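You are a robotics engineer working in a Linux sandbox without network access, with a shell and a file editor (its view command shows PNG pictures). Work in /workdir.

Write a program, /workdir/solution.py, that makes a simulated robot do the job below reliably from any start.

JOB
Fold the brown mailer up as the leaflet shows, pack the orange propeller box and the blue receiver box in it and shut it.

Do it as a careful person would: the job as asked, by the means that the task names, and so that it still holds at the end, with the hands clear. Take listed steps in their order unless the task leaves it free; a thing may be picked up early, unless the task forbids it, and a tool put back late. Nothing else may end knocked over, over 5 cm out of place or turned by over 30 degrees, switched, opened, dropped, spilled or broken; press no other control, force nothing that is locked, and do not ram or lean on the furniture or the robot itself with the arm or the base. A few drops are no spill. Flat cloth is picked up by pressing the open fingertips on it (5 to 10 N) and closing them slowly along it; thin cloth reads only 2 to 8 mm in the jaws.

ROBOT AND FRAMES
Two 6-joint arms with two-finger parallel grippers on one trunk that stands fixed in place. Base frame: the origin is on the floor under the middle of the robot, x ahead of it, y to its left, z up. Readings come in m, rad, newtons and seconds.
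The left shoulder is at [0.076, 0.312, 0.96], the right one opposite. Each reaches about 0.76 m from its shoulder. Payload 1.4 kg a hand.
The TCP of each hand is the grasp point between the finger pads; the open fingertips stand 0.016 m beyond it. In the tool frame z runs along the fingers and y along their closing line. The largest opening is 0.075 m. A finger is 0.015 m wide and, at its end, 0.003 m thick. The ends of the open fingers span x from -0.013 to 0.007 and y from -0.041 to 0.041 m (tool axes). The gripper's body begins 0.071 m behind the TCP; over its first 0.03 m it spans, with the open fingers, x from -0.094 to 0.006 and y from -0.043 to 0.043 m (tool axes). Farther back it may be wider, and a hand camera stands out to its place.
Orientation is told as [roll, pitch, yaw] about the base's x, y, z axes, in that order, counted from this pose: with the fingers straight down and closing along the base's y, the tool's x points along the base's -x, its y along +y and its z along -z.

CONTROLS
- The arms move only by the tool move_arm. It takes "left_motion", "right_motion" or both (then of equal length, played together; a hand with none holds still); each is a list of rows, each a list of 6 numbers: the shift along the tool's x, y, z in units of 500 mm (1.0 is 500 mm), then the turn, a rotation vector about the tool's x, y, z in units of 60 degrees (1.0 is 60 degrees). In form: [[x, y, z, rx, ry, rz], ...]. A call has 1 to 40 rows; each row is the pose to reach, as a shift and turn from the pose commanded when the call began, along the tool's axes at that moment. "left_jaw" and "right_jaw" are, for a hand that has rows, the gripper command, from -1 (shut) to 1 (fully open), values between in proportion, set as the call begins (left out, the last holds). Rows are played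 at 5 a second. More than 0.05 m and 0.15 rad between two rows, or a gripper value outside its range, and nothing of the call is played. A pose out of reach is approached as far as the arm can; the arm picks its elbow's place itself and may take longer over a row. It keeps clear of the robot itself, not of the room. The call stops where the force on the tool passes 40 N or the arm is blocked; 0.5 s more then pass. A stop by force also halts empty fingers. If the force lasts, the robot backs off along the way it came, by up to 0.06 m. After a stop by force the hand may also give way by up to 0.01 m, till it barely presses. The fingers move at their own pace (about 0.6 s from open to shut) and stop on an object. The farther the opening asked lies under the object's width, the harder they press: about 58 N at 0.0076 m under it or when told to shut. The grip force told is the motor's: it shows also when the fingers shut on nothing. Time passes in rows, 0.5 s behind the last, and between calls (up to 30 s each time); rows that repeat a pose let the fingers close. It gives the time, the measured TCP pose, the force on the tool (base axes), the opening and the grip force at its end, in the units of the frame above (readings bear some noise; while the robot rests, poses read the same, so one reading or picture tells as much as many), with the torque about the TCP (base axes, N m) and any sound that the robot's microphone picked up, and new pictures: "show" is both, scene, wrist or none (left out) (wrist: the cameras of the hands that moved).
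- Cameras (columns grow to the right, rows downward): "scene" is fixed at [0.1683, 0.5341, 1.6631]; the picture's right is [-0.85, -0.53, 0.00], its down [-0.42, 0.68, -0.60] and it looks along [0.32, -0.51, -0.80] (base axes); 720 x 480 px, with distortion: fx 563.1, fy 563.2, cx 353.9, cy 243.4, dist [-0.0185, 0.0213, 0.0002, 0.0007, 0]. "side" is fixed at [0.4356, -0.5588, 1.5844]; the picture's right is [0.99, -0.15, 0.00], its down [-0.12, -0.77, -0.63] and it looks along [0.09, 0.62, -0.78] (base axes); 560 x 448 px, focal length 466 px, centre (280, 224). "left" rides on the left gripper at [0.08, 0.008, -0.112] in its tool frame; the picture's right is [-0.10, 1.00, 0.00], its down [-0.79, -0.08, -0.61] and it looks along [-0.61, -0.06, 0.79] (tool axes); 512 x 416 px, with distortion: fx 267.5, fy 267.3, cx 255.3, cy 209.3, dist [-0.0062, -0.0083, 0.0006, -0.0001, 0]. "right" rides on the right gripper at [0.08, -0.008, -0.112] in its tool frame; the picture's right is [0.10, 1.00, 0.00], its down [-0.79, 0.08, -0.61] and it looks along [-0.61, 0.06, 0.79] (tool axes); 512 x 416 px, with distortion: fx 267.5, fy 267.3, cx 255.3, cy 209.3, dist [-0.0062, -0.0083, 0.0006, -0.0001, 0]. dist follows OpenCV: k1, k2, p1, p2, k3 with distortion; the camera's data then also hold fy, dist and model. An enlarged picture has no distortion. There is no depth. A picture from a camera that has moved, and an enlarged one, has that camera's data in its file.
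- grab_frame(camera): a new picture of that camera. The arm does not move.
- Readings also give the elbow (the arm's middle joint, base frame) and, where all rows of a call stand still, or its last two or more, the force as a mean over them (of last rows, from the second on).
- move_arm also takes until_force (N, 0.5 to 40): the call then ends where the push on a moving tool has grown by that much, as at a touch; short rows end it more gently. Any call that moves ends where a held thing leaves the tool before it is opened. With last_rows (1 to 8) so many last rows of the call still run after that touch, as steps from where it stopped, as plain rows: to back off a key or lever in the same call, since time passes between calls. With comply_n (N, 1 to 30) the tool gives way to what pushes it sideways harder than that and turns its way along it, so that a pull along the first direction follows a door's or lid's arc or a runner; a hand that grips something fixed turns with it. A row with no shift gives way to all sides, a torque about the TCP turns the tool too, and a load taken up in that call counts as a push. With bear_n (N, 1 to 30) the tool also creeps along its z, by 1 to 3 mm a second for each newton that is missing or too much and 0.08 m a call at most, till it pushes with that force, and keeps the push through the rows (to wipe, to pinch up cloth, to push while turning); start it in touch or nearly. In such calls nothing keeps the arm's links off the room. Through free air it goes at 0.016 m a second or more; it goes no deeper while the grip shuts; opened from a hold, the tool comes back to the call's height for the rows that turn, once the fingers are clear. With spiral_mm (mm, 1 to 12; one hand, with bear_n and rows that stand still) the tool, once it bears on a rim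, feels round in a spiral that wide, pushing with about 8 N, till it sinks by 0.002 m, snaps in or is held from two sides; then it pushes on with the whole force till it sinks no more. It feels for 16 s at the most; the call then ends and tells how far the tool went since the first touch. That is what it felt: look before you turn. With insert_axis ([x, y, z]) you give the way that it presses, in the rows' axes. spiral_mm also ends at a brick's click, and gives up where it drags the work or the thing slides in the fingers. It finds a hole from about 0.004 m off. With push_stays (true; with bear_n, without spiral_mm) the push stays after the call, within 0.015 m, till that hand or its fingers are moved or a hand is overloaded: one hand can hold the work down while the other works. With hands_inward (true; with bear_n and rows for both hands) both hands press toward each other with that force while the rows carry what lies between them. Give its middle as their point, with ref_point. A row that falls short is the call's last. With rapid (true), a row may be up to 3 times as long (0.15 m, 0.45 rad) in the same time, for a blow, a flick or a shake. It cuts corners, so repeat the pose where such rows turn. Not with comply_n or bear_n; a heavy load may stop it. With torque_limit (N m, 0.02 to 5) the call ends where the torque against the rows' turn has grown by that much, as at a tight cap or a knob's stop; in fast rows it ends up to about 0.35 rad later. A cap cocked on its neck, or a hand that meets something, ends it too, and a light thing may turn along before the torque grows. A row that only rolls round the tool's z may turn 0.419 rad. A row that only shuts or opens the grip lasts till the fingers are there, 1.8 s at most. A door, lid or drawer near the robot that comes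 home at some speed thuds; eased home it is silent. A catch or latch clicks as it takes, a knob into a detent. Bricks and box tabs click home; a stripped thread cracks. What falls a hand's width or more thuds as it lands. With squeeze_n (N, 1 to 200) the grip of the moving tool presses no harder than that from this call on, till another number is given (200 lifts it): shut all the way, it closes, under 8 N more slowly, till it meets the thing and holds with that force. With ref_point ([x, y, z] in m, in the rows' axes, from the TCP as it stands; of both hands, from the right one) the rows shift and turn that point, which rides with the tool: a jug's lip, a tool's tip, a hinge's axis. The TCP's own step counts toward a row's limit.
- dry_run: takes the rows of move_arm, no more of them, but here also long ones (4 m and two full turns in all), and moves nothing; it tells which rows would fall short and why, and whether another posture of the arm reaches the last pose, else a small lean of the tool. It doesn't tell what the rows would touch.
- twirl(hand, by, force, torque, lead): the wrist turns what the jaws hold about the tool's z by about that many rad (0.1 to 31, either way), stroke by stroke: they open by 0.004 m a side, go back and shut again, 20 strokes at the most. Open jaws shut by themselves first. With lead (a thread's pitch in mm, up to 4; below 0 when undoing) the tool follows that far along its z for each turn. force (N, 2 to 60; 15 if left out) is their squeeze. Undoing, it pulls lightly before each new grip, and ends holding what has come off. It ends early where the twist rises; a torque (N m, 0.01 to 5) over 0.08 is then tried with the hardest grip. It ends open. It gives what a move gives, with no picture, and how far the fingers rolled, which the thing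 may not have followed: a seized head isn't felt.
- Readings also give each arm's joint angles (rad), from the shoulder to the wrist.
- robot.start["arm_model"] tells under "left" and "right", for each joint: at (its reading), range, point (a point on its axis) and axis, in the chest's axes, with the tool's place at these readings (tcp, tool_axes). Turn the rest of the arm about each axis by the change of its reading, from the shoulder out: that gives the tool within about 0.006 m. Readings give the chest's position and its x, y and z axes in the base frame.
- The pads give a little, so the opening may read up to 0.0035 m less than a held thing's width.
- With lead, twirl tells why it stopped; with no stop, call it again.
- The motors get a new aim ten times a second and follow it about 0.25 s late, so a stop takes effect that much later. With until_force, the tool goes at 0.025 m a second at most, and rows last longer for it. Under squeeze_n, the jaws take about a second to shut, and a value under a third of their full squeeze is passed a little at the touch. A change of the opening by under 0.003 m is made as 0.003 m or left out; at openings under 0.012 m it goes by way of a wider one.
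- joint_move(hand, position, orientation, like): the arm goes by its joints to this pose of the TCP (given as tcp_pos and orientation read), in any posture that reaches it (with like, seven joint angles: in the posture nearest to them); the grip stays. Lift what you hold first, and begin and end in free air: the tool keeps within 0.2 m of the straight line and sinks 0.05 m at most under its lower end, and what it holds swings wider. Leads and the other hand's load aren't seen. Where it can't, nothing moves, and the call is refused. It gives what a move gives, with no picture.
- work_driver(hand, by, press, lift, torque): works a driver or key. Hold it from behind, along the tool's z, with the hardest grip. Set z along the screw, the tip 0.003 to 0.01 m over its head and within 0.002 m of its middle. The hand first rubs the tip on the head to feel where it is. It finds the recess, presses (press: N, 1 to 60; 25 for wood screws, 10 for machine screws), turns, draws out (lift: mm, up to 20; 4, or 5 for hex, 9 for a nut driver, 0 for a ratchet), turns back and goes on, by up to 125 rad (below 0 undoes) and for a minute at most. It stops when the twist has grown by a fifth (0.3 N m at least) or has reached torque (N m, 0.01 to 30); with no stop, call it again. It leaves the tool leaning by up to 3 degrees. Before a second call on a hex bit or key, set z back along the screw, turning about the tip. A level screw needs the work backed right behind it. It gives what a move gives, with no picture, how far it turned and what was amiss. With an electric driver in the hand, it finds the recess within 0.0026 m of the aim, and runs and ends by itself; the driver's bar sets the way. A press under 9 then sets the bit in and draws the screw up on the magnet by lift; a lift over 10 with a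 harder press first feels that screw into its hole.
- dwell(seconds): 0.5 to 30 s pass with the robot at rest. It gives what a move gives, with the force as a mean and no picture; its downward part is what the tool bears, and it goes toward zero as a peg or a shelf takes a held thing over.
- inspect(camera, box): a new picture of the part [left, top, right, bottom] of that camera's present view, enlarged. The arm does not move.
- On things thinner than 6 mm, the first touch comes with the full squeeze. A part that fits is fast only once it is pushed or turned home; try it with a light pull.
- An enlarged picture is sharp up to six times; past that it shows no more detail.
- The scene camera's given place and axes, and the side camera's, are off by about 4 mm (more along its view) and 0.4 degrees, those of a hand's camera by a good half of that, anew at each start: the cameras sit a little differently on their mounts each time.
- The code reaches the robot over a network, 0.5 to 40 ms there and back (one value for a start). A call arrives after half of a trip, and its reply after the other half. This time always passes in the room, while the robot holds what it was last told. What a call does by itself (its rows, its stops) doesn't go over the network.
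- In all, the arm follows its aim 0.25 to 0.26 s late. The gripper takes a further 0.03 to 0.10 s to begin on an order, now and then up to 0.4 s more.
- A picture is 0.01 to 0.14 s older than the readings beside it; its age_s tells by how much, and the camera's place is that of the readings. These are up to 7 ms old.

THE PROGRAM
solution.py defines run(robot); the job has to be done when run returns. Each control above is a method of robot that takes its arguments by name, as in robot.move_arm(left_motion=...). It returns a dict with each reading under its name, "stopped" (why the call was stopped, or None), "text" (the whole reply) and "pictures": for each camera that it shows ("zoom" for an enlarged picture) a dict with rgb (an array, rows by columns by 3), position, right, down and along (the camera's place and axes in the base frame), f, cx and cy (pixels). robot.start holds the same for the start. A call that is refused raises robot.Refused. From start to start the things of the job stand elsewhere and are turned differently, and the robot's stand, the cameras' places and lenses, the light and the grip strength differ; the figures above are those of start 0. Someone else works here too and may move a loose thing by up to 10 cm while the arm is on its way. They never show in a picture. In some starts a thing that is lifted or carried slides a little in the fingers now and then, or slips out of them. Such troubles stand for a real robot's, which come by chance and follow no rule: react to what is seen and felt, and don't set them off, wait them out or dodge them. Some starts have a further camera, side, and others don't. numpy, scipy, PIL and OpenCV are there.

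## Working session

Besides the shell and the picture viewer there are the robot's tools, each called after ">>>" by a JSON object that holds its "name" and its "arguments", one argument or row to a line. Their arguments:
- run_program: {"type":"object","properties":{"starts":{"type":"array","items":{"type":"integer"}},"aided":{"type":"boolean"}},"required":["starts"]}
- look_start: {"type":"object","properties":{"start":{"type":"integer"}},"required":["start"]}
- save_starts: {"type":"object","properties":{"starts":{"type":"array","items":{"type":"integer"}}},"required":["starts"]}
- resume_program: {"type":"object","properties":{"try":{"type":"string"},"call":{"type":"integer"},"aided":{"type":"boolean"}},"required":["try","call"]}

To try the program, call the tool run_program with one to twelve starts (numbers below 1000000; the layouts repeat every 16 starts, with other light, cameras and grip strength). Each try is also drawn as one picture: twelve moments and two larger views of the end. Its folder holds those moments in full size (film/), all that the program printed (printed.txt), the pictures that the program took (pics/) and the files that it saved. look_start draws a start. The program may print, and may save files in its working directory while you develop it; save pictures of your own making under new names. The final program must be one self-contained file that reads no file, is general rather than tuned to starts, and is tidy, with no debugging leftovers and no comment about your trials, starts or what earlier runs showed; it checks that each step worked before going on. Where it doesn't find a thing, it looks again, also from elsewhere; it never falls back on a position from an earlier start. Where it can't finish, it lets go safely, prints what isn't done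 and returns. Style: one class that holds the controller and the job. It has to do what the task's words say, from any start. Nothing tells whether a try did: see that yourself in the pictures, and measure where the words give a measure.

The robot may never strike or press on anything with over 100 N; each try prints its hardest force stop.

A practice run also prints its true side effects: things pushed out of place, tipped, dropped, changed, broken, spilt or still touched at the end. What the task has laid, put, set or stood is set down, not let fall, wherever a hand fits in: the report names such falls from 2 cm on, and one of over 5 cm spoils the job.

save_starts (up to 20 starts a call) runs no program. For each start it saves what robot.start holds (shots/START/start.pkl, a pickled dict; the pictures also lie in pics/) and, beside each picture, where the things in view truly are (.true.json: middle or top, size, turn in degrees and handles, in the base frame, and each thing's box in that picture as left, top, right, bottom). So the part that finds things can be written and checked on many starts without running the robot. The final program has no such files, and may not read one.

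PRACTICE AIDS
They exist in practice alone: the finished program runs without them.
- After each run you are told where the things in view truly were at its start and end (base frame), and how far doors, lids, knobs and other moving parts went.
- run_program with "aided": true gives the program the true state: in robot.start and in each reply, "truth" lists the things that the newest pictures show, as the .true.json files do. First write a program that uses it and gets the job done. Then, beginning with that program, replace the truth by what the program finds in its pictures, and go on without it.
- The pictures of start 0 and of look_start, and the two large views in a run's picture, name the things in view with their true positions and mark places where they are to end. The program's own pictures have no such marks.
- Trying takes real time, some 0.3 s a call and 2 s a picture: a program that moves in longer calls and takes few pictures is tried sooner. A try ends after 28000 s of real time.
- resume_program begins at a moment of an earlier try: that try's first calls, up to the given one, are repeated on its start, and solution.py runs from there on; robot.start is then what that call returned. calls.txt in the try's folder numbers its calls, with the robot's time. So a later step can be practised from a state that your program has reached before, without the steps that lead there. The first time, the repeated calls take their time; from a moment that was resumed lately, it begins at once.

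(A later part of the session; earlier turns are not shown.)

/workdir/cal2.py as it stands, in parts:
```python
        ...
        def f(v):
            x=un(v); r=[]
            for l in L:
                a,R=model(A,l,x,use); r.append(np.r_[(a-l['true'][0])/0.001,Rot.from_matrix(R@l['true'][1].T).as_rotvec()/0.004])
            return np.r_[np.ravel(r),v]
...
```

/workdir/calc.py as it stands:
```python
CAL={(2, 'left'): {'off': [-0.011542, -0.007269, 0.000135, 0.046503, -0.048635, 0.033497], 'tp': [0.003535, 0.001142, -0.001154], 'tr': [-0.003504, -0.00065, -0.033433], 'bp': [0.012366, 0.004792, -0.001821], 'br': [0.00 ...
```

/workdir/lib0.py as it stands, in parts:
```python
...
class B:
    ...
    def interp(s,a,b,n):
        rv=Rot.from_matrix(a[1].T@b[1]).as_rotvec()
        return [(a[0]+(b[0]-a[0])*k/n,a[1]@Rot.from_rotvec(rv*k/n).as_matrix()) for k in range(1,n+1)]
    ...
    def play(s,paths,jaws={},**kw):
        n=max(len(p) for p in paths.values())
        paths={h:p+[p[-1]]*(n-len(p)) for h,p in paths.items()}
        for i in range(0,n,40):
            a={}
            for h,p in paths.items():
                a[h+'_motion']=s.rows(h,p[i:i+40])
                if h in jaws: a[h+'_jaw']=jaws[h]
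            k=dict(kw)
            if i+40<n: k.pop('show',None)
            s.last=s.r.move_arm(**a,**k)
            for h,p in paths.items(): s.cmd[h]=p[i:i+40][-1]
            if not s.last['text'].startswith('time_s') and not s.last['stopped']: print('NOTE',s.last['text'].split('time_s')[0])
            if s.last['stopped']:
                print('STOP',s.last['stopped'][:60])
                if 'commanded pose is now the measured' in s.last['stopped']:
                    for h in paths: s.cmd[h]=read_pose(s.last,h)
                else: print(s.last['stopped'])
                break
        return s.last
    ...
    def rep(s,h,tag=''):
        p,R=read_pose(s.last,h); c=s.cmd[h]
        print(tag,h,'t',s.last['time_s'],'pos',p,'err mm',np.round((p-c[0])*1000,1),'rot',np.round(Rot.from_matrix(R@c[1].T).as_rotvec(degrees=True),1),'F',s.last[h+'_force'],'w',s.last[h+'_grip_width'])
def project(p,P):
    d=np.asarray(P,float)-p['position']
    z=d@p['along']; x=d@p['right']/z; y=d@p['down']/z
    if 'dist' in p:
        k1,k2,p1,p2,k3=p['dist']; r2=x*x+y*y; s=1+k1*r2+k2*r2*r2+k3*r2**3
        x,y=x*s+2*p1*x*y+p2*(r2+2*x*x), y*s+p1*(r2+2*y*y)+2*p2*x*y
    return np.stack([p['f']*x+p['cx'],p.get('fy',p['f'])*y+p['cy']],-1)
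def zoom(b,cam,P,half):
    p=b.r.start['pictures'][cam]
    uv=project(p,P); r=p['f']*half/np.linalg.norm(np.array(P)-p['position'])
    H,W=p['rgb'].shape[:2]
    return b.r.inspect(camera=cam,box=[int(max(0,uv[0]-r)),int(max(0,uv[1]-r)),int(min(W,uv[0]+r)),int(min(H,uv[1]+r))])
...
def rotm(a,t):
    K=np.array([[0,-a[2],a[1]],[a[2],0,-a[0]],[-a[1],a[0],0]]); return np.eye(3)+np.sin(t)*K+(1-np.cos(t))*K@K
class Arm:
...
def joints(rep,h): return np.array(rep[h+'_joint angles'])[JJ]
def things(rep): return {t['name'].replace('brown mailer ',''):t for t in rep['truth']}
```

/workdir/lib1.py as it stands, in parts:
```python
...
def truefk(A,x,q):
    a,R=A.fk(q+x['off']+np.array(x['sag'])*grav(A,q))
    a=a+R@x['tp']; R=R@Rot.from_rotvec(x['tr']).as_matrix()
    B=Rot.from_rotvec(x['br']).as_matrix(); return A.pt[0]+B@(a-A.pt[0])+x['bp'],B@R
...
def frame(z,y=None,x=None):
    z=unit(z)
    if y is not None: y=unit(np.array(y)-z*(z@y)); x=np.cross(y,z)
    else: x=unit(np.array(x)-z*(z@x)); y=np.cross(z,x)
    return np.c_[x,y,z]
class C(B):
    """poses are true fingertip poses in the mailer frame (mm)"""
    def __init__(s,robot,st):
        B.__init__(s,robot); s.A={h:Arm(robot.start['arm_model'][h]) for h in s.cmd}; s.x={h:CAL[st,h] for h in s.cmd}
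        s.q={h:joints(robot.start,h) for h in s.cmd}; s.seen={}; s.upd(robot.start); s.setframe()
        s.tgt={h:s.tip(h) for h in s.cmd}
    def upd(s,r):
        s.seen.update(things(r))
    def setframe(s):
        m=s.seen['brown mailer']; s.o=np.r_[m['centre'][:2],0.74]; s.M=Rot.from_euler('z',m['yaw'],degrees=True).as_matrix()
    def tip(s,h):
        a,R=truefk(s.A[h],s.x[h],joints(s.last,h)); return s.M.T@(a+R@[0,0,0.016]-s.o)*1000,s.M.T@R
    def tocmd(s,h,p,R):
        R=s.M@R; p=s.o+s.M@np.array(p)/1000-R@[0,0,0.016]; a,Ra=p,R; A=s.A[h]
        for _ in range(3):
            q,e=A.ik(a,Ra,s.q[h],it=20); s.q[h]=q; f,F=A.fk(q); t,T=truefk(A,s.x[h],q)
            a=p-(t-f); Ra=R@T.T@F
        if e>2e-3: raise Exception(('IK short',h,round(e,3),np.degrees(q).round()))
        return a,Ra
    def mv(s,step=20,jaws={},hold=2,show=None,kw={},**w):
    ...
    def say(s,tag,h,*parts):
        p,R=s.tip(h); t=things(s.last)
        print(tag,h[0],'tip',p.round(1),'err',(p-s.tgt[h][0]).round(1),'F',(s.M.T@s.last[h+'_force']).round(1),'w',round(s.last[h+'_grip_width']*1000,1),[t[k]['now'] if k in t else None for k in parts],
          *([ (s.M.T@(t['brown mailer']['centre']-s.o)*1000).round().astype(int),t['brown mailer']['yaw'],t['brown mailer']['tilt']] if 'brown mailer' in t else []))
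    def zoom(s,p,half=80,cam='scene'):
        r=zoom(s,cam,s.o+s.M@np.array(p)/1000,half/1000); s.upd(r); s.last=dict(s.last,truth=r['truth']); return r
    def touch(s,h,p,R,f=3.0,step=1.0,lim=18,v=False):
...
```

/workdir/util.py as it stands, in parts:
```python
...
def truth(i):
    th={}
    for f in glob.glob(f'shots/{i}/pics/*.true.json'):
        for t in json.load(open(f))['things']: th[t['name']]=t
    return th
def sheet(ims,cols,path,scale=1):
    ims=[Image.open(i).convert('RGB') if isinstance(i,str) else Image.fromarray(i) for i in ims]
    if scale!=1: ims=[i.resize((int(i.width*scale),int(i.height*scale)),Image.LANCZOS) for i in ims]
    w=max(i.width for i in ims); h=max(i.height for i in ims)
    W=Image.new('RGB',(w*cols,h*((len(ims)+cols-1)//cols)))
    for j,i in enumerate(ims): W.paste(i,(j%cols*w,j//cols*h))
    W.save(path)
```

>>> {"name": "run_program", "arguments": {
  "starts": [2],
  "aided": true
}}

```text
start 2: the program crashed; ended at 147 s after 99 calls; force stops 1, the hardest at 40 N; side effects: spares mailer is still touched; picture: runs/021_start2/film.png
truly, at the start (base frame, m): brown mailer middle [0.392, -0.06, 0.741], turned -84.0 degrees; orange propeller box middle [0.579, 0.179, 0.748], turned 143.0 degrees; brown mailer inside top [0.396, -0.06, 0.742], turned -84.0 degrees; blue receiver box middle [0.53, -0.328, 0.748], turned -76.0 degrees; arm middle [0.406, 0.555, 0.763], turned -140.0 degrees; gold thumb nut middle [0.459, 0.546, 0.768], turned -90.0 degrees; top deck middle [0.459, 0.6, 0.766], turned -90.0 degrees; carbon bottom plate middle [0.459, 0.6, 0.754], turned -90.0 degrees; scrap tray middle [0.469, 0.345, 0.755], turned -90.0 degrees; arm middle [0.512, 0.555, 0.763], turned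 -40.0 degrees; arm middle [0.406, 0.645, 0.763], turned 140.0 degrees; gold thumb nut middle [0.459, 0.654, 0.768], turned -90.0 degrees; quadcopter motor middle [0.334, -0.57, 0.754], turned 30.0 degrees; quadcopter motor middle [0.334, -0.635, 0.754], turned -50.0 degrees; yellow flight battery middle [0.409, -0.565, 0.75], turned -78.0 degrees; arm middle [0.512, 0.645, 0.763], turned 40.0 degrees
truly, at the end (base frame, m): brown mailer middle [0.379, -0.063, 0.741], turned -85.0 degrees; orange propeller box middle [0.579, 0.179, 0.748], turned 143.0 degrees; brown mailer inside top [0.383, -0.063, 0.742], turned -85.0 degrees; blue receiver box middle [0.53, -0.328, 0.748], turned -76.0 degrees; brown mailer front wall middle [0.301, -0.07, 0.749], turned to 16.5 degrees (shut 90.0, open 0.0); brown mailer right front ear middle [0.311, -0.175, 0.749], turned to 0.0 degrees (shut 90.0, open 0.0); brown mailer right outer wall middle [0.389, -0.177, 0.741], turned to 0.1 degrees (shut 90.0, open 0.0); brown mailer left front ear middle [0.293, 0.035, 0.749], turned to 0.0 degrees (shut 90.0, open 0.0); brown mailer right wall top middle [0.391, -0.208, 0.741], turned to -0.0 degrees (shut 90.0, open 0.0); brown mailer back wall middle [0.458, -0.056, 0.741], turned to -0.0 degrees (shut 90.0, open 0.0); brown mailer left outer wall middle [0.368, 0.051, 0.741], turned to 0.2 degrees (shut 90.0, open 0.0); brown mailer right back ear middle [0.465, -0.161, 0.741], turned to 0.1 degrees (shut 90.0, open 0.0); brown mailer right inner wall middle [0.394, -0.238, 0.741], turned to -0.0 degrees (shut 90.0, open 0.0); brown mailer left wall top middle [0.366, 0.082, 0.741], turned to -0.1 degrees (shut 90.0, open 0.0); brown mailer left back ear middle [0.447, 0.049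, 0.741], turned to 0.3 degrees (shut 90.0, open 0.0); arm middle [0.406, 0.555, 0.763], turned -140.0 degrees
truly, parts that move: brown mailer front wall turns from 90 (shut) to 0 (open) degrees: 0 at the start, 0 to 45.3 on the way, 16.5 at the end; brown mailer right front ear turns from 90 (shut) to 0 (open) degrees: -0 at the start, -0 to -0 on the way, 0 at the end; brown mailer right outer wall turns from 90 (shut) to 0 (open) degrees: -0 at the start, -0 to 0.3 on the way, 0.1 at the end; brown mailer left front ear turns from 90 (shut) to 0 (open) degrees: -0 at the start, -0 to -0 on the way, 0 at the end; brown mailer right wall top turns from 90 (shut) to 0 (open) degrees: -0 at the start, -0 to -0 on the way, -0 at the end; brown mailer left outer wall turns from 90 (shut) to 0 (open) degrees: -0 at the start, -0 to 0.6 on the way, 0.2 at the end; brown mailer back wall turns from 90 (shut) to 0 (open) degrees: -0 at the start, -0.2 to -0 on the way, -0 at the end; brown mailer right inner wall turns from 90 (shut) to 0 (open) degrees: -0 at the start, -0 to -0 on the way, -0 at the end
2.9 17.6] w 52.1 [39.9] [ 1 -1  1] -84.0 0
35.0 on r tip [ 23.4 -73.2  19.7] err [-1.6 -2.2 12. ] F [-1.5  4.4 16.3] w 52.1 [45.3] [ 1 -2  1] -84.0 0
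off r tip [ 21.6 -73.9  58.1] err [-1.8 -0.7 -1.6] F [ 0.1 -0.3 -0.5] w 74.9 [16.2] [ 1 -1  1] -84.0 0
10s r tip [ 21.6 -73.9  58.1] err [-1.8 -0.7 -1.6] F [ 0.1 -0.3 -0.5] w 74.9 [16.2] [ 1 -1  1] -84.0 0
down r tip [ 23.4 -77.6   4.9] err [-1.6 -0.6  5.7] F [ 1.9 -2.3 22.1] w 71.8 [16.2] [0 0 1] -84.0 0
STOP stopped in row 1 (right hand): the force on the tool passed 
shut r tip [ 24.  -77.1   5.6] err [0. 0. 0.] F [0.2 0.5 6. ] w 65.7 [16.3] [ 0 -2  1] -84.0 0
0.0
5.0 on r tip [ 24.8 -75.6   6.8] err [-0.2  1.3  4.5] F [-0.2 -3.7 20.6] w 65.7 [16.3] [ 0 -2  1] -84.0 0
10.0 on r tip [ 24.7 -75.   10. ] err [-0.3  1.6  5.7] F [ 0.3 -1.8 20.4] w 65.7 [16.3] [ 0 -2  1] -84.0 0
15.0 on r tip [ 24.8 -74.2  12.4] err [-0.2  1.7  6. ] F [ 0.7 -0.9 20.8] w 65.7 [16.3] [ 0 -2  1] -84.0 0
20.0 on r tip [ 23.5 -73.1  14.7] err [-1.5  2.   6.6] F [-0.2  1.7 22. ] w 65.4 [16.3] [ 0 -2  1] -84.0 0
25.0 on r tip [ 23.8 -73.1  17.8] err [-1.2  0.9  8. ] F [-1.2  3.5 19.7] w 65.7 [16.3] [ 0 -2  1] -84.0 0
30.0 on r tip [ 24.1 -73.2  19.5] err [-0.9 -0.5  8.7] F [ 0.4  4.6 20.1] w 65.4 [16.3] [ 0 -2  1] -84.0 0
35.0 on r tip [ 23.6 -70.6  21.6] err [-1.4  0.5  9.8] F [-0.4  7.3 20. ] w 65.4 [16.3] [ 0 -2  1] -85.0 0
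40.0 on r tip [ 23.6 -68.8  23.8] err [-1.4  0.5 11.4] F [-0.4  7.5 18.6] w 65.4 [16.3] [ 0 -2  1] -85.0 0
45.0 on r tip [ 22.7 -71.3  25.6] err [-2.3 -3.9 13.3] F [ 4.9 -7.  24.6] w 65.0 [16.5] [  1 -11   1] -85.0 0
Traceback (most recent call last):
  File "solution.py", line 170, in run
    b.mv(right=(p+[0,0,2],R),jaws={h:1},hold=4,step=2); b.mv(right=(p+[0,0,40],R)); b.zoom([20,-70,20]); b.say(f'off',h,*P)
                                                        ~~~~^^^^^^^^^^^^^^^^^^^^^^
  File "solution.py", line 129, in mv
    P=[s.tocmd(h,*x) for x in P]; paths[h]=P+[P[-1]]*hold
       ~~~~~~~^^^^^^
  File "solution.py", line 118, in tocmd
    if e>2e-3: raise Exception(('IK short',h,round(e,3),np.degrees(q).round()))
               ^^^^^^^^^^^^^^^^^^^^^^^^^^^^^^^^^^^^^^^^^^^^^^^^^^^^^^^^^^^^^^^^
Exception: ('IK short', 'right', np.float64(0.009), array([ 30.,  61.,  64.,  90.,  57., -67.]))
```

```bash
cd /workdir; head -28 runs/021_start2/printed.txt
```

```text
[[ 0.9659  0.     -0.2588]
 [ 0.     -1.      0.    ]
 [-0.2588  0.     -0.9659]]
down r tip [ 27.5 -78.1   4.2] err [ 2.5 -1.1  5. ] F [ 2.2 -4.3 23.8] w 71.8 [0.0] [0 0 1] -84.0 0
shut r tip [ 26.7 -77.    4.6] err [1.7 0.  5.4] F [ 0.1 -0.2 20.9] w 62.3 [0.3] [ 0 -2  1] -84.0 0
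7.9
5.0 on r tip [ 27.6 -76.2   7.2] err [2.6 0.7 5.3] F [ 0.9 -2.  16.9] w 61.9 [6.9] [ 0 -2  1] -84.0 0
10.0 on r tip [ 27.3 -75.5   9.1] err [2.3 1.  6.4] F [ 1.5 -2.5 20.8] w 61.9 [12.5] [ 0 -2  1] -84.0 0
15.0 on r tip [ 26.3 -75.7  11.5] err [1.3 0.2 7.5] F [ 1.3 -1.  18.9] w 59.7 [17.6] [ 0 -2  1] -84.0 0
20.0 on r tip [ 26.4 -74.7  13.8] err [1.4 0.4 8.2] F [ 0.2  1.  20. ] w 59.3 [23.6] [ 0 -2  1] -84.0 0
25.0 on r tip [ 26.  -73.8  16.3] err [1.  0.2 9.2] F [ 0.1  1.9 18.8] w 58.9 [28.8] [ 0 -2  1] -84.0 0
off r tip [ 24.5 -74.5  55.4] err [-1.5 -0.7 -0.9] F [ 0.3 -0.  -0.7] w 74.9 [9.3] [ 0 -2  1] -84.0 0
10s r tip [ 24.5 -74.5  55.4] err [-1.5 -0.7 -0.9] F [ 0.3 -0.  -0.7] w 74.9 [9.3] [ 0 -2  1] -84.0 0
down r tip [ 23.7 -76.8   4.2] err [-1.3  0.2  5.9] F [ 1.9 -2.8 23.9] w 71.8 [9.3] [0 0 1] -84.0 0
shut r tip [ 24.1 -76.8   4.3] err [-0.9  0.2  6. ] F [ 0.3 -3.  24. ] w 64.6 [9.0] [ 1 -3  1] -84.0 0
8.5
5.0 on r tip [ 24.6 -75.1   7.3] err [-0.4  1.6  5.8] F [-0.  -3.2 20.1] w 64.2 [15.4] [ 1 -3  1] -84.0 0
10.0 on r tip [ 24.5 -74.8   9.7] err [-0.5  1.5  7. ] F [ 1.2 -1.9 21.4] w 61.9 [21.5] [ 1 -3  1] -84.0 0
15.0 on r tip [ 24.  -73.5  11.9] err [-1.   2.2  7.5] F [ 0.7 -0.7 21.1] w 61.6 [27.5] [ 1 -3  1] -84.0 0
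20.0 on r tip [ 23.9 -74.9  14.4] err [-1.1 -0.1  8.2] F [-0.4 -0.7 17.2] w 56.6 [32.2] [ 1 -2  1] -84.0 0
25.0 on r tip [ 23.5 -75.9  16. ] err [-1.5 -2.2  9.3] F [ 0.1  1.7 18.3] w 52.1 [34.8] [ 1 -1  1] -84.0 0
30.0 on r tip [ 23.6 -74.6  17.9] err [-1.4 -2.1 10.7] F [-0.3  2.9 17.6] w 52.1 [39.9] [ 1 -1  1] -84.0 0
35.0 on r tip [ 23.4 -73.2  19.7] err [-1.6 -2.2 12. ] F [-1.5  4.4 16.3] w 52.1 [45.3] [ 1 -2  1] -84.0 0
off r tip [ 21.6 -73.9  58.1] err [-1.8 -0.7 -1.6] F [ 0.1 -0.3 -0.5] w 74.9 [16.2] [ 1 -1  1] -84.0 0
10s r tip [ 21.6 -73.9  58.1] err [-1.8 -0.7 -1.6] F [ 0.1 -0.3 -0.5] w 74.9 [16.2] [ 1 -1  1] -84.0 0
down r tip [ 23.4 -77.6   4.9] err [-1.6 -0.6  5.7] F [ 1.9 -2.3 22.1] w 71.8 [16.2] [0 0 1] -84.0 0
STOP stopped in row 1 (right hand): the force on the tool passed 
shut r tip [ 24.  -77.1   5.6] err [0. 0. 0.] F [0.2 0.5 6. ] w 65.7 [16.3] [ 0 -2  1] -84.0 0
```

```bash
cd /workdir; cat > geo.py <<'E'
from scipy.spatial import cKDTree
def Rx(a): c,s=np.cos(a),np.sin(a); return np.array([[1,0,0],[0,c,-s],[0,s,c]])
def Ry(a): c,s=np.cos(a),np.sin(a); return np.array([[c,0,s],[0,1,0],[-s,0,c]])
def Rz(a): c,s=np.cos(a),np.sin(a); return np.array([[c,-s,0],[s,c,0],[0,0,1]])
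def boxpts(lo,hi,st):
    g=[np.linspace(a,b,max(2,int(np.ceil((b-a)/st))+1)) for a,b in zip(lo,hi)]
    P=np.stack(np.meshgrid(*g,indexing='ij'),-1).reshape(-1,3)
    return P[((P==lo)|(P==hi)).any(1)]
def cylpts(a,b,r,st):
    a,b=np.array(a,float),np.array(b,float); d=b-a; L=np.linalg.norm(d); d/=L
    u=np.cross(d,[.3,.5,.81]); u/=np.linalg.norm(u); v=np.cross(d,u); t=np.linspace(0,2*np.pi,int(2*np.pi*r/st)+1)[:-1]
    ring=np.outer(np.cos(t),u)+np.outer(np.sin(t),v)
    return np.vstack([a+d*s+ring*r for s in np.linspace(0,L,int(L/st)+2)]+[a+ring[::2]*r/2,b+ring[::2]*r/2,[a,b]])
def fingerpts():
    P=[]
    for d in np.r_[0,3,7,np.arange(12,85,6)]:
        x0=np.interp(d,[0,16,40,58,68,72,90],[-8,-20,-40,-60,-90,-95,-95]); x1=np.interp(d,[0,30],[4.5,6]); t=np.interp(d,[0,30,75,90],[3,9.5,25,25])
        for x in np.linspace(x0,x1,int((x1-x0)/7)+2):
            tt=3+(t-3)*np.clip((x-x0)/(-20-x0+1e-9),.45,1) if x<-20 else t
            P+=[(x,0,-d),(x,tt,-d)]+([(x,tt/2,-d)] if tt>10 and x in(x0,x1) else [])
    return np.array(P)
FING=fingerpts()   # relative to the fingertip (z=0 at the tip), pad at y=0
def bodypts(sg):
    return np.vstack([boxpts([-94,-43,-101],[6,43,-87],10),cylpts([-48,0,-101],[-48,0,-206],30,11),boxpts([-104,-15,-128],[-80,15,-91],10),
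        boxpts([-15,-6+8*sg,-135],[66,6+8*sg,-123],12),boxpts([66,-13+8*sg,-146],[97,13+8*sg,-115],10)])
BODY={1:bodypts(1),-1:bodypts(-1)}
def handpts(sg,w): return np.vstack([FING+[0,w/2,0],(FING+[0,w/2,0])*[1,-1,1],BODY[sg]])
def armpts(sg,q):
    "base frame, mm"
    B=Rz(-sg*q[0]); S=np.array([60,300*sg,960])+B@[20,0,0]; E=S+B@Ry(q[1])@[0,0,264]; F=B@Ry(q[1]+q[2]); J4=E+F@[-60,0,245]
    G=B@Ry(q[1]+q[2]+q[3]-np.pi); W=J4+G@[0,0,-74]; y=B[:,1]
    return np.vstack([cylpts(W+G[:,0]*25,W+G[:,0]*90,33,12),cylpts(W+G[:,0]*35+G[:,2]*30,J4,30,14),cylpts(J4-y*42,J4+y*42,36,14),cylpts(J4,E+F@[-60,0,0],36,16),cylpts(E-y*50,E+y*50,50,18)])
def mirror(P): return [(-x,y) for x,y in P]
def sym(P): return P+mirror(P[::-1])
PAN={'base':(None,None,None,sym([(86,-51),(86,51)])),
 'front wall':('base',(0,-51),(0,-1),sym([(84,-51),(84,-108.2),(10.5,-108.2),(9.1,-103),(5.2,-99.2)])),
 'back wall':('base',(0,51),(0,1),sym([(84,51),(84,108)])),
 'lid':('back wall',(0,108),(0,1),sym([(78,108),(78,207.7)])),
 'tuck flap':('lid',(0,207.7),(0,1),sym([(74,207.7),(74,238),(72.3,247),(67.5,254),(60.5,259),(52,260.5)]))}
for nm,s in (('left ',-1),('right ',1)):
    m=(lambda P:P) if s>0 else mirror
    ear=[(83.4,53),(127,53),(130.5,57),(130.5,91.5),(106,106),(83.4,107)]
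    PAN[nm+'front ear']=('front wall',(83.4*s,0),(s,0),m([(x,-y) for x,y in ear])); PAN[nm+'back ear']=('back wall',(83.4*s,0),(s,0),m(ear))
    PAN[nm+'outer wall']=('base',(86*s,0),(s,0),m([(86,-52),(142.8,-52),(142.8,52),(86,52)]))
    PAN[nm+'wall top']=(nm+'outer wall',(142.8*s,0),(s,0),m([(142.8,-49.3),(147.5,-49.3),(147.5,49.3),(142.8,49.3)]))
    PAN[nm+'inner wall']=(nm+'wall top',(147.5*s,0),(s,0),m([(147.5,-49.3),(203.6,-46.3),(203.6,46.3),(147.5,49.3)]))
    PAN[nm+'lid wing']=('lid',(77.4*s,0),(s,0),m([(77.4,110),(92,114),(100,120),(110,130),(120,142.5),(127,154),(127,187),(77.4,204.5)]))
def frames(ang):
    T={'base':(np.eye(3),np.array([0,0,.75]))}
    for n,(par,o,d,_) in PAN.items():
        if par is None: continue
        R,t=T[par]; Q=rotm([d[1],-d[0],0],np.radians(ang.get(n,0))); o=np.r_[o,0.]
        T[n]=(R@Q,t+R@(o-Q@o))
    return T
def polydist(P,poly):
    a=np.array(poly,float); b=np.roll(a,-1,0); d=b-a; v=P[:,None,:2]-a
    t=np.clip((v*d).sum(-1)/(d*d).sum(-1),0,1); e=np.linalg.norm(v-t[...,None]*d,axis=-1).min(1)
    cr=((a[:,1]>P[:,None,1])!=(b[:,1]>P[:,None,1]))&(v[...,0]<v[...,1]*d[:,0]/(d[:,1]+1e-12))
    return np.hypot(np.where(cr.sum(1)%2,0,e),P[:,2])
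def clear(P,ang,skip=()):
    T=frames(ang); return {n:polydist((P-T[n][1])@T[n][0],PAN[n][3]).min() for n in PAN if n not in skip}
def draw(clouds,ang,path,c=(0,0,100),half=260,px=420):
    T=frames(ang); out=[]
    for V in (np.array([[1,0,0],[0,1,0]]),np.array([[1,0,0],[0,0,1]]),np.array([[0,1,0],[0,0,1]])):
        im=np.full((px,px,3),255,np.uint8); f=lambda P:(((P-c)@V.T)*[1,-1]*px/2/half+px/2).astype(np.int32)
        for P,col in zip(clouds,((255,0,0),(0,0,255),(0,160,0))):
            for u in f(P): cv2.circle(im,tuple(map(int,u)),0,col,-1)
        for n in PAN: cv2.polylines(im,[f(np.c_[PAN[n][3],np.zeros(len(PAN[n][3]))]@T[n][0].T+T[n][1])],True,(150,90,0),1,cv2.LINE_AA)
        out.append(im)
    im=np.hstack(out)
    if path: cv2.imwrite(path,im[...,::-1])
    return im
E
cat > t1.py <<'E'
from util import *
exec(open('lib0.py').read()+open('calc.py').read()+open('lib1.py').read()+open('geo.py').read())
from fit import moved
s=pickle.load(open('shots/2/start.pkl','rb')); ims=[]
for st in (2,10):
  s=pickle.load(open(f'shots/{st}/start.pkl','rb'))
  for cam in ('scene','side'):
    p=s['pictures'][cam]; im=cv2.resize(p['rgb'],None,fx=1.4,fy=1.4)
    for h,sg in(('left',1),('right',-1)):
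        A=Arm(s['arm_model'][h]); q=joints(s,h); a,R=truefk(A,CAL[st,h],q)
        P=np.vstack([(handpts(sg,75)+[0,0,16])@R.T+a*1000,armpts(sg,q+CAL[st,h]['off'])+np.array(CAL[st,h]['bp'])*1000])/1000
        for u in project(p,P)*1.4: cv2.circle(im,tuple(map(int,u)),0,(255,0,0),-1)
    ims.append(im)
sheet(ims,2,'v/a.png',.75)
E
python3 t1.py
```

```text
(no output)
```

View /workdir/v/a.png

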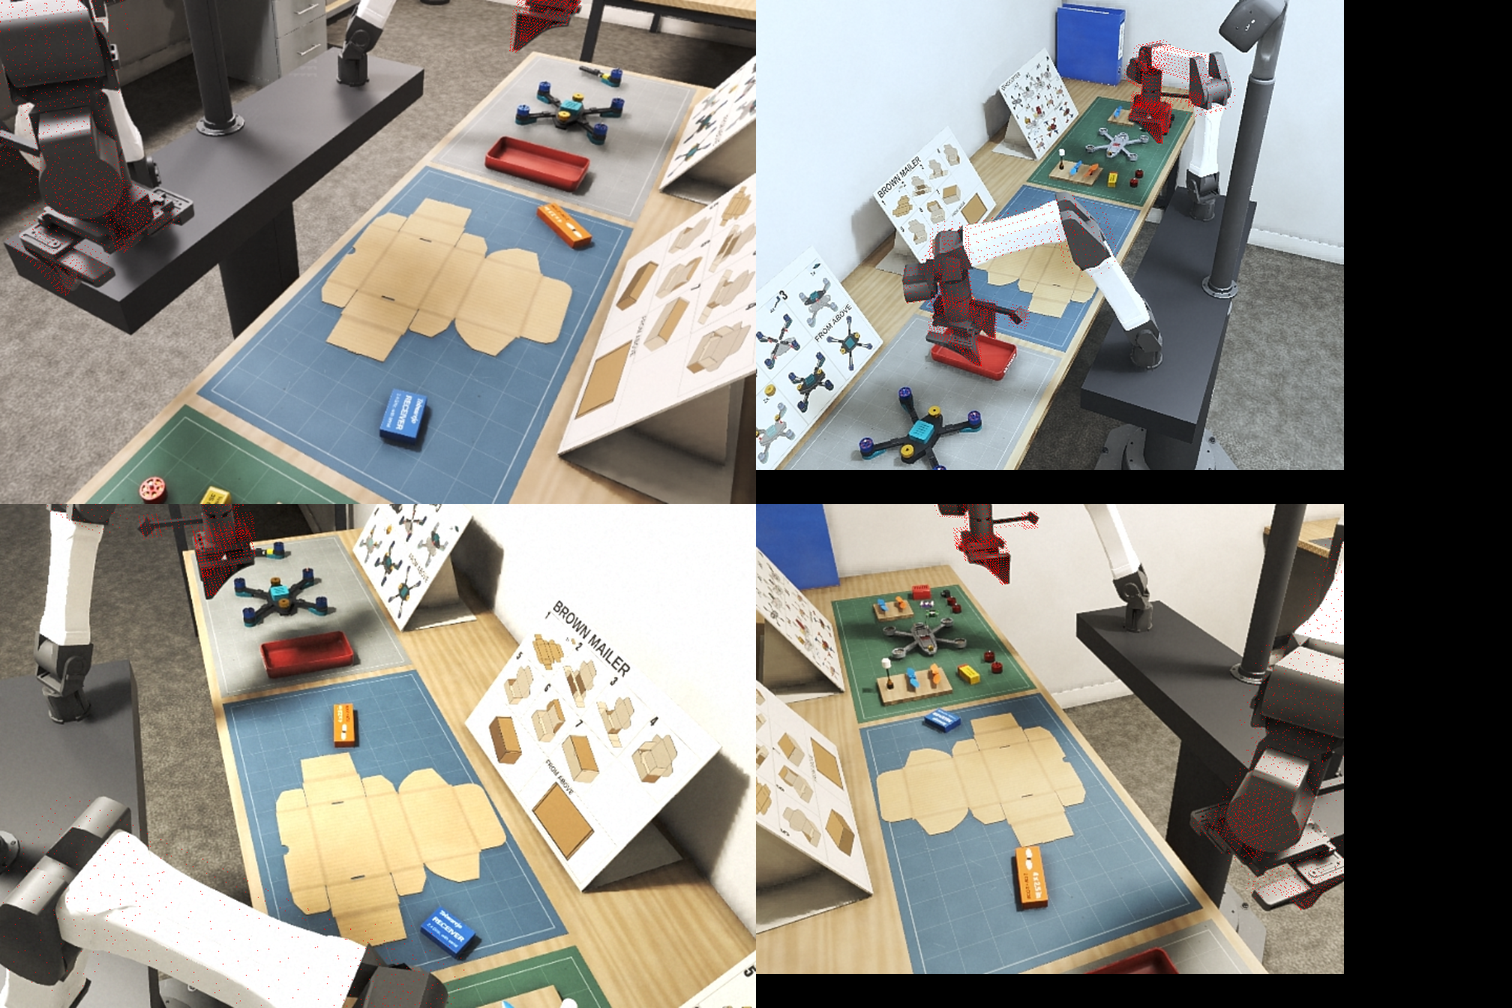

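```bash
cd /workdir; sed -n 60,110p runs/021_start2/calls.txt | cut -c1-110 | grep -n -i dwell; grep -i dwell runs/021_start2/calls.txt
cat >> lib1.py <<'E'
    def sync(s):
        for h in s.cmd:
            s.last=s.r.joint_move(hand=h,position=s.last[h+'_tcp_pos'],orientation=s.last[h+'_orientation']) if 0 else s.last
        p={h:(s.last[h+'_tcp_pos'],s.last[h+'_orientation']) for h in s.cmd}
        for h in s.cmd: s.r.joint_move(hand=h,position=list(p[h][0]),orientation=list(p[h][1]))
    def cloud(s,h,p,R,w):
        sg=1 if h=='left' else -1; s.tocmd(h,p,R)
        return np.vstack([handpts(sg,w)@R.T+p,(armpts(sg,s.q[h]+s.x[h]['off'])+np.array(s.x[h]['bp'])*1000-s.o*1000)@s.M])
    def gap(s,l,r): return round(cKDTree(s.cloud('left',*l)).query(s.cloud('right',*r))[0].min())
def lean(R,a): return R@Rot.from_rotvec([0,np.radians(a),0]).as_matrix()
E
cat > e9.py <<'E'
def plan():
    Rr=lean(frame([0,0,-1],x=[1,0,0]),38); w=30
    def pose(th,r):
        t=np.radians(np.interp(th,[16,50,90,150],[35,35,25,10])); R=lean(frame([0,np.sin(t),-np.cos(t)],x=[-1,0,0]),25); a=np.radians(th)
        return np.array([-35,-51-r*np.cos(a),1.5+r*np.sin(a)])+R[:,1]*w/2+R[:,2]*np.interp(th,[16,50,90],[7,10,10]),R
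    return Rr,pose,w
def run(robot):
    b=C(robot,2); b.sync(); b.zoom([0,-50,10]); b.setframe(); b.tgt={h:b.tip(h) for h in b.cmd}
    Rr,pose,w=plan(); P=('front wall','left front ear')
    b.mv(right=[([55,28,90],Rr),([55,28,14],Rr)],jaws={'right':36/37.5-1},step=35,kw=dict(squeeze_n=200))
    b.touch('right',[55,28,8],Rr,f=14); b.say('hold','right')
    p,R=pose(16,57)
    b.mv(left=[(p+[0,-15,60],R),(p+[0,-12,0],R),(p,R)],jaws={'left':w/37.5-1},step=25); b.say('at','left')
    cur=16
    for top in (30,45,60,75,90,105,120,135,150):
        b.mv(left=[pose(a,53) for a in np.arange(cur+2,top+1,2)],step=4,hold=3); b.zoom([-20,-50,20]); b.say(f'{top} on','left',*P)
        if top==45 and b.seen['front wall']['now']<25: return
        if top<60: cur=top; continue
        cur=max(20,top-90)
        b.mv(left=[pose(a,55) for a in np.arange(top-4,cur-1,-4)],step=5); b.zoom([-20,-50,20]); b.say(f'{top} off','left',*P)
E
cat > t2.py <<'E'
exec(''.join(open(f).read() for f in('lib0.py','calc.py','lib1.py','geo.py','e9.py')))
from util import truth,sheet
class Fake: pass
r=Fake(); r.start=pickle.load(open('shots/2/start.pkl','rb')); r.start['truth']=list(truth(2).values())
b=C(r,2); Rr,pose,w=plan(); ims=[]
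print(Rr)
for a in (16,45,90,120,150):
    l=(*pose(a,53),w); rr=(np.array([55,28,4]),Rr,36); print(a,b.gap(l,rr),clear(b.cloud('right',*rr),{'front wall':a})['front wall'],np.degrees(b.q['left']).round(),np.degrees(b.q['right']).round())
    if a in(16,120): ims.append(draw([b.cloud('left',*l),b.cloud('right',*rr)],{'front wall':a},None))
sheet(ims,1,'v/a.png')
E
python3 t2.py
```

```text
3:62 102.8 s dwell
27 48.4 s dwell
62 102.8 s dwell
[[ 0.788   0.      0.6157]
 [ 0.     -1.      0.    ]
 [ 0.6157  0.     -0.788 ]]
16 4 38.602816599221555 [ 72.  76.  44.  78. 129.  -2.] [ 45.  76.  52.  76. 118. -45.]
45 1 38.60281659922156 [ 70.  74.  44.  80. 130.  -4.] [ 45.  76.  52.  76. 118. -45.]Traceback (most recent call last):
  File "/workdir/t2.py", line 8, in <module>
    l=(*pose(a,53),w); rr=(np.array([55,28,4]),Rr,36); print(a,b.gap(l,rr),clear(b.cloud('right',*rr),{'front wall':a})['front wall'],np.degrees(b.q['left']).round(),np.degrees(b.q['right']).round())
                                                               ~~~~~^^^^^^
  File "<string>", line 158, in gap
  File "<string>", line 156, in cloud
  File "<string>", line 118, in tocmd
Exception: ('IK short', 'left', np.float64(0.004), array([ 64.,  80.,  24.,  89., 123., -15.]))
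```

View /workdir/v/a.png

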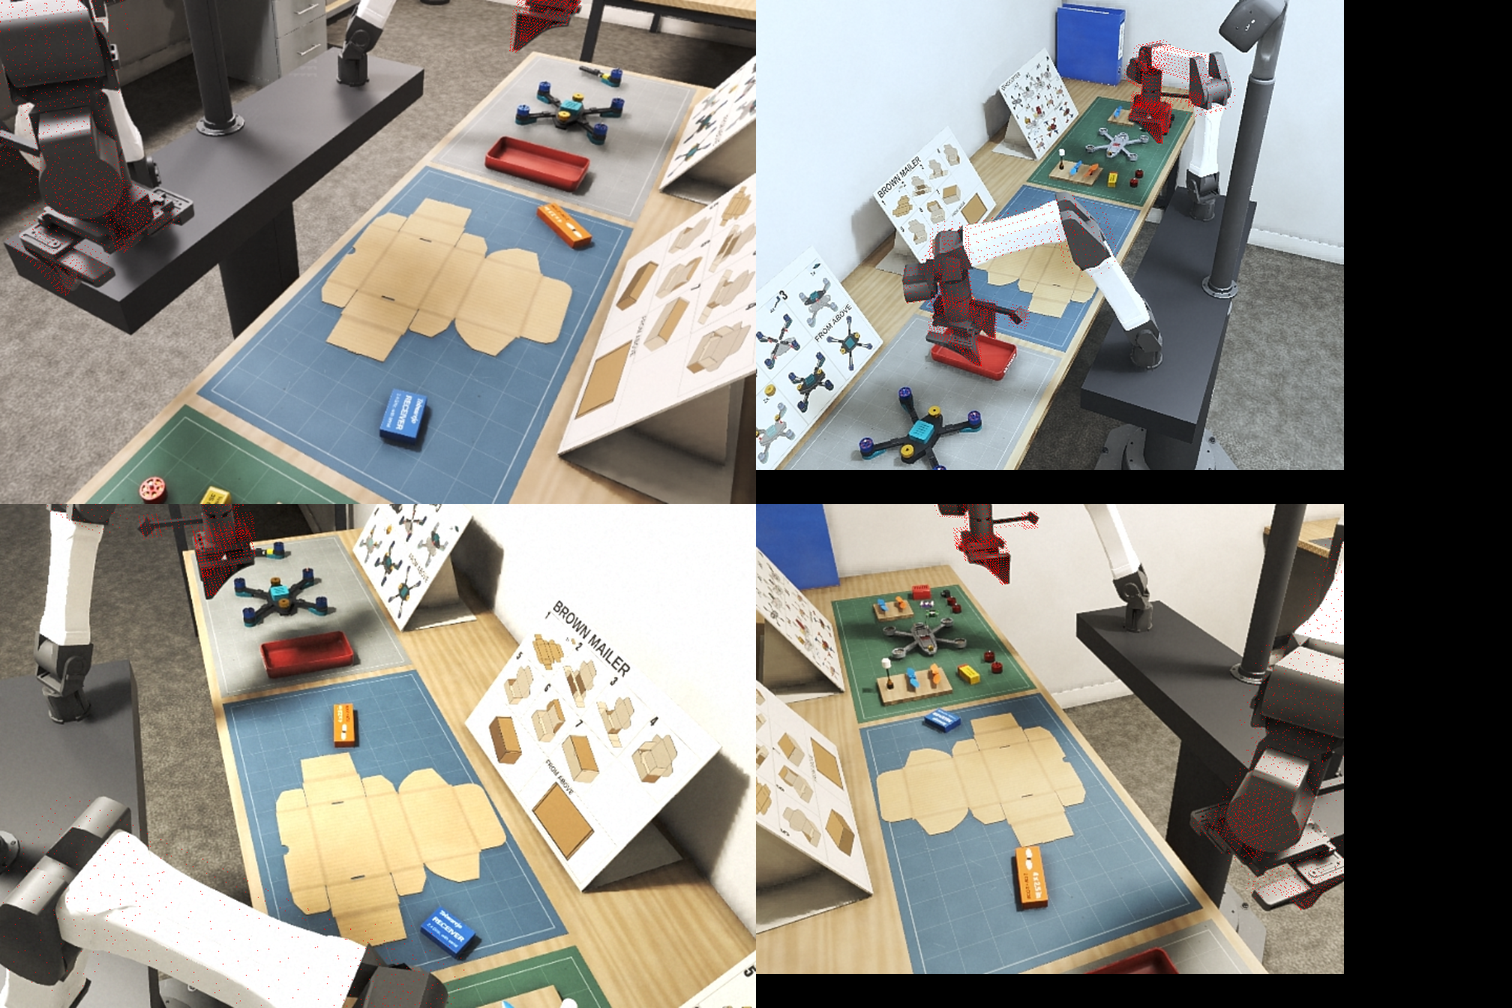

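```bash
cd /workdir; sed -i 's/def lean(R,a): return R@Rot.from_rotvec(\[0,np.radians(a),0\])/def lean(R,a): return R@Rot.from_rotvec([0,-np.radians(a),0])/' lib1.py; python3 t2.py
```

```text
[[ 0.788   0.     -0.6157]
 [ 0.     -1.      0.    ]
 [-0.6157  0.     -0.788 ]]
16 105 55.90967198654748 [ 70.  32. 128. -20. 116. -34.] [ 18.  39. 109.  20.  52. -75.]
45 88 55.90967198654749 [ 68.  29. 127. -15. 114. -36.] [ 18.  39. 109.  20.  52. -75.]
90 43 38.925217993865566 [ 58.  28. 118.  -3. 101. -38.] [ 18.  39. 109.  20.  52. -75.]
120 20 13.862832490253838 [ 52.  32. 110.   4.  92. -40.] [ 18.  39. 109.  20.  52. -75.]
150 6 0.5334110521131066 [ 47.  39. 101.  10.  84. -42.] [ 18.  39. 109.  20.  52. -75.]
```

View /workdir/v/a.png

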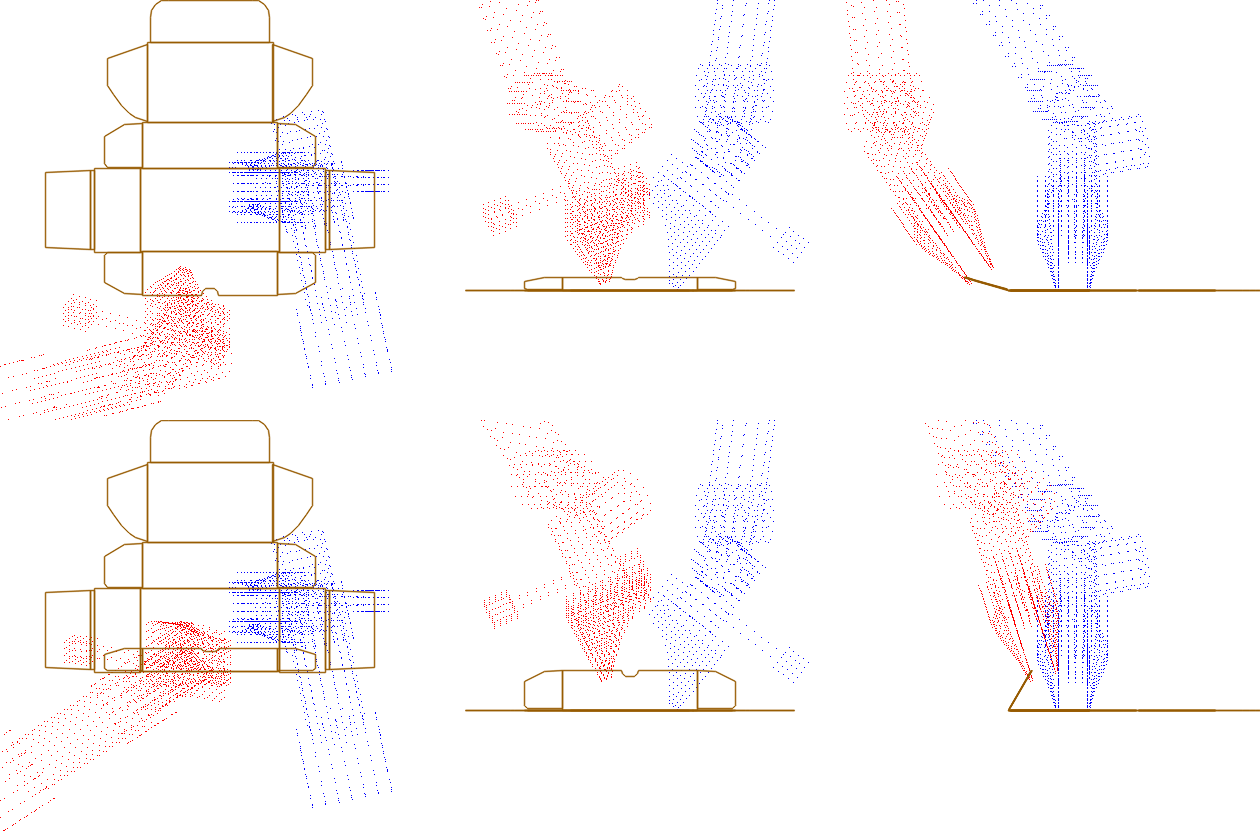

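```bash
cd /workdir; sed -i 's/x=\[-1,0,0\]),25)/x=[-1,0,0]),33)/; s/np.array(\[-35,-51/np.array([-50,-51/; s/\[55,28,/[55,33,/g; s/36\/37.5/28\/37.5/' e9.py; cat lib0.py calc.py lib1.py geo.py e9.py > solution.py; python3 - <<'E'
s=open('/workdir/solution.py').read()
s=s.replace("s.seen={}; s.upd(robot.start); s.setframe()","s.seen={'brown mailer':dict(centre=[.392,-.06],yaw=-84)}; s.upd(robot.start); s.setframe()").replace("p=b.r.start['pictures'][cam]","p=b.pic=getattr(b,'pic',None) or b.r.grab_frame(camera=cam)['pictures'][cam]").replace("for t in rep['truth']}","for t in rep.get('truth',[])}")
open('/workdir/solution.py','w').write(s)
E
```

```text
(no output)
```

>>> {"name": "resume_program", "arguments": {
  "try": "021_start2",
  "call": 62,
  "aided": true
}}

```text
start 2: the program ran to its end; ended at 129 s after 22 calls; force stops 0; side effects: spares mailer is still touched; picture: runs/022_start2/film.png
truly, at the start (base frame, m): brown mailer middle [0.392, -0.06, 0.741], turned -84.0 degrees; orange propeller box middle [0.579, 0.179, 0.748], turned 143.0 degrees; brown mailer inside top [0.396, -0.06, 0.742], turned -84.0 degrees; blue receiver box middle [0.53, -0.328, 0.748], turned -76.0 degrees; arm middle [0.406, 0.555, 0.763], turned -140.0 degrees; gold thumb nut middle [0.459, 0.546, 0.768], turned -90.0 degrees; top deck middle [0.459, 0.6, 0.766], turned -90.0 degrees; carbon bottom plate middle [0.459, 0.6, 0.754], turned -90.0 degrees; scrap tray middle [0.469, 0.345, 0.755], turned -90.0 degrees; arm middle [0.512, 0.555, 0.763], turned -40.0 degrees; arm middle [0.406, 0.645, 0.763], turned 140.0 degrees; gold thumb nut middle [0.459, 0.654, 0.768], turned -90.0 degrees; quadcopter motor middle [0.334, -0.57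, 0.754], turned 30.0 degrees; quadcopter motor middle [0.334, -0.635, 0.754], turned -50.0 degrees; yellow flight battery middle [0.409, -0.565, 0.75], turned -78.0 degrees; arm middle [0.512, 0.645, 0.763], turned 40.0 degrees
truly, at the end (base frame, m): brown mailer middle [0.389, -0.06, 0.741], turned -84.0 degrees; orange propeller box middle [0.579, 0.179, 0.748], turned 143.0 degrees; brown mailer inside top [0.393, -0.06, 0.742], turned -84.0 degrees; blue receiver box middle [0.53, -0.328, 0.748], turned -76.0 degrees; brown mailer right outer wall middle [0.4, -0.174, 0.741], turned to 0.2 degrees (shut 90.0, open 0.0); brown mailer right back ear middle [0.477, -0.157, 0.741], turned to 0.1 degrees (shut 90.0, open 0.0); brown mailer back wall middle [0.468, -0.052, 0.741], turned to 0.0 degrees (shut 90.0, open 0.0); brown mailer right wall top middle [0.403, -0.205, 0.741], turned to -0.0 degrees (shut 90.0, open 0.0); brown mailer front wall middle [0.311, -0.068, 0.749], turned to 16.3 degrees (shut 90.0, open 0.0); brown mailer left front ear middle [0.302, 0.037, 0.749], turned to 0.0 degrees (shut 90.0, open 0.0); brown mailer right front ear middle [0.323, -0.173, 0.749], turned to 0.0 degrees (shut 90.0, open 0.0); brown mailer right inner wall middle [0.406, -0.235, 0.741], turned to -0.0 degrees (shut 90.0, open 0.0); brown mailer right lid wing middle [0.557, -0.142, 0.741], turned to 0.1 degrees (shut 90.0, open 0.0); brown mailer lid middle [0.546, -0.044, 0.741], turned to 0.1 degrees (shut 90.0, open 0.0); brown mailer left outer wall middle [0.378, 0.054, 0.741], turned to 0.3 degrees (shut 90.0, open 0.0); brown mailer left wall top middle [0.375, 0.085, 0.741], turned to -0.0 degrees (shut 90.0, open 0.0)
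truly, parts that move: brown mailer front wall turns from 90 (shut) to 0 (open) degrees: 0 at the start, 0 to 45.3 on the way, 16.3 at the end; brown mailer right front ear turns from 90 (shut) to 0 (open) degrees: -0 at the start, -0 to -0 on the way, 0 at the end; brown mailer right outer wall turns from 90 (shut) to 0 (open) degrees: -0 at the start, -0 to 0.3 on the way, 0.2 at the end; brown mailer left front ear turns from 90 (shut) to 0 (open) degrees: -0 at the start, -0 to -0 on the way, 0 at the end; brown mailer right wall top turns from 90 (shut) to 0 (open) degrees: -0 at the start, -0 to -0 on the way, -0 at the end; brown mailer left outer wall turns from 90 (shut) to 0 (open) degrees: -0 at the start, -0 to 0.6 on the way, 0.3 at the end; brown mailer back wall turns from 90 (shut) to 0 (open) degrees: -0 at the start, -0.2 to -0 on the way, 0 at the end; brown mailer right inner wall turns from 90 (shut) to 0 (open) degrees: -0 at the start, -0 to -0 on the way, -0 at the end
hold r tip [53.  32.1  5.3] err [-2.  -0.9  8.3] F [ 4.8 -3.6 14.6] w 28.5 [] [0 0 1] -84.0 0
at l tip [ -46.2 -104.9   69.7] err [ -0.  -14.8  48.7] F [-0.1 -0.4  1. ] w 30.0 [] [-1  0  1] -84.0 0
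30 on l tip [-45.  -94.9  79.2] err [  0.5 -14.3  48.2] F [ 0.3 -0.4 -0.9] w 30.0 [16.3, 0.0] [-1  0  1] -84.0 0
45 on l tip [-44.6 -86.3  88.8] err [  0.2 -14.   48.4] F [ 0.1 -1.3  0. ] w 30.0 [16.3, 0.0] [-1  0  1] -84.0 0
```

```bash
cd /workdir; tail -28 runs/022_start2/calls.txt | cut -c1-150; python3 - <<'E'
s=open('/workdir/lib0.py').read()
s=s.replace("            s.last=s.r.move_arm(**a,**k)\n","""            if getattr(s,'dry',0): print('DRY',{k:v for k,v in s.r.dry_run(**{k:v for k,v in a.items() if 'motion' in k}).items() if k=='text'})
            s.last=s.r.move_arm(**a,**k)
            if getattr(s,'dry',0): print('TXT',s.last['text'][:300],'...',s.last['text'][-200:])
""")
s=s.replace("p=b.r.start['pictures'][cam]","p=b.pic=getattr(b,'pic',None) or b.r.grab_frame(camera=cam)['pictures'][cam]").replace("for t in rep['truth']}","for t in rep.get('truth',[])}")
open('/workdir/lib0.py','w').write(s)
s=open('/workdir/lib1.py').read()
s=s.replace("s.seen={}; s.upd(robot.start); s.setframe()","s.seen={'brown mailer':dict(centre=[.392,-.06],yaw=-84)}; s.upd(robot.start); s.setframe()")
open('/workdir/lib1.py','w').write(s)
s=open('/workdir/e9.py').read()
s=s.replace("    p,R=pose(16,57)\n","    p,R=pose(16,57); b.dry=1\n").replace("b.say('at','left')","b.say('at','left'); b.dry=0")
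open('/workdir/e9.py','w').write(s)
E
cat lib0.py calc.py lib1.py geo.py e9.py > solution.py
```

```text
57 87.9 s move_arm
58 87.9 s inspect
59 90.9 s move_arm
60 92.2 s move_arm
61 92.2 s inspect
62 102.8 s dwell
63 103.5 s joint_move
64 104.2 s joint_move
65 104.3 s grab_frame
66 104.3 s inspect
67 107.1 s move_arm
68 108.0 s move_arm
69 109.0 s move_arm
70 109.9 s move_arm
71 110.8 s move_arm
72 111.8 s move_arm
73 112.7 s move_arm
74 113.6 s move_arm
75 114.6 s move_arm
76 115.5 s move_arm
77 116.4 s move_arm
78 117.4 s move_arm
79 118.3 s move_arm
80 123.5 s move_arm
81 126.2 s move_arm
82 126.3 s inspect
83 128.8 s move_arm
84 128.9 s inspect
```

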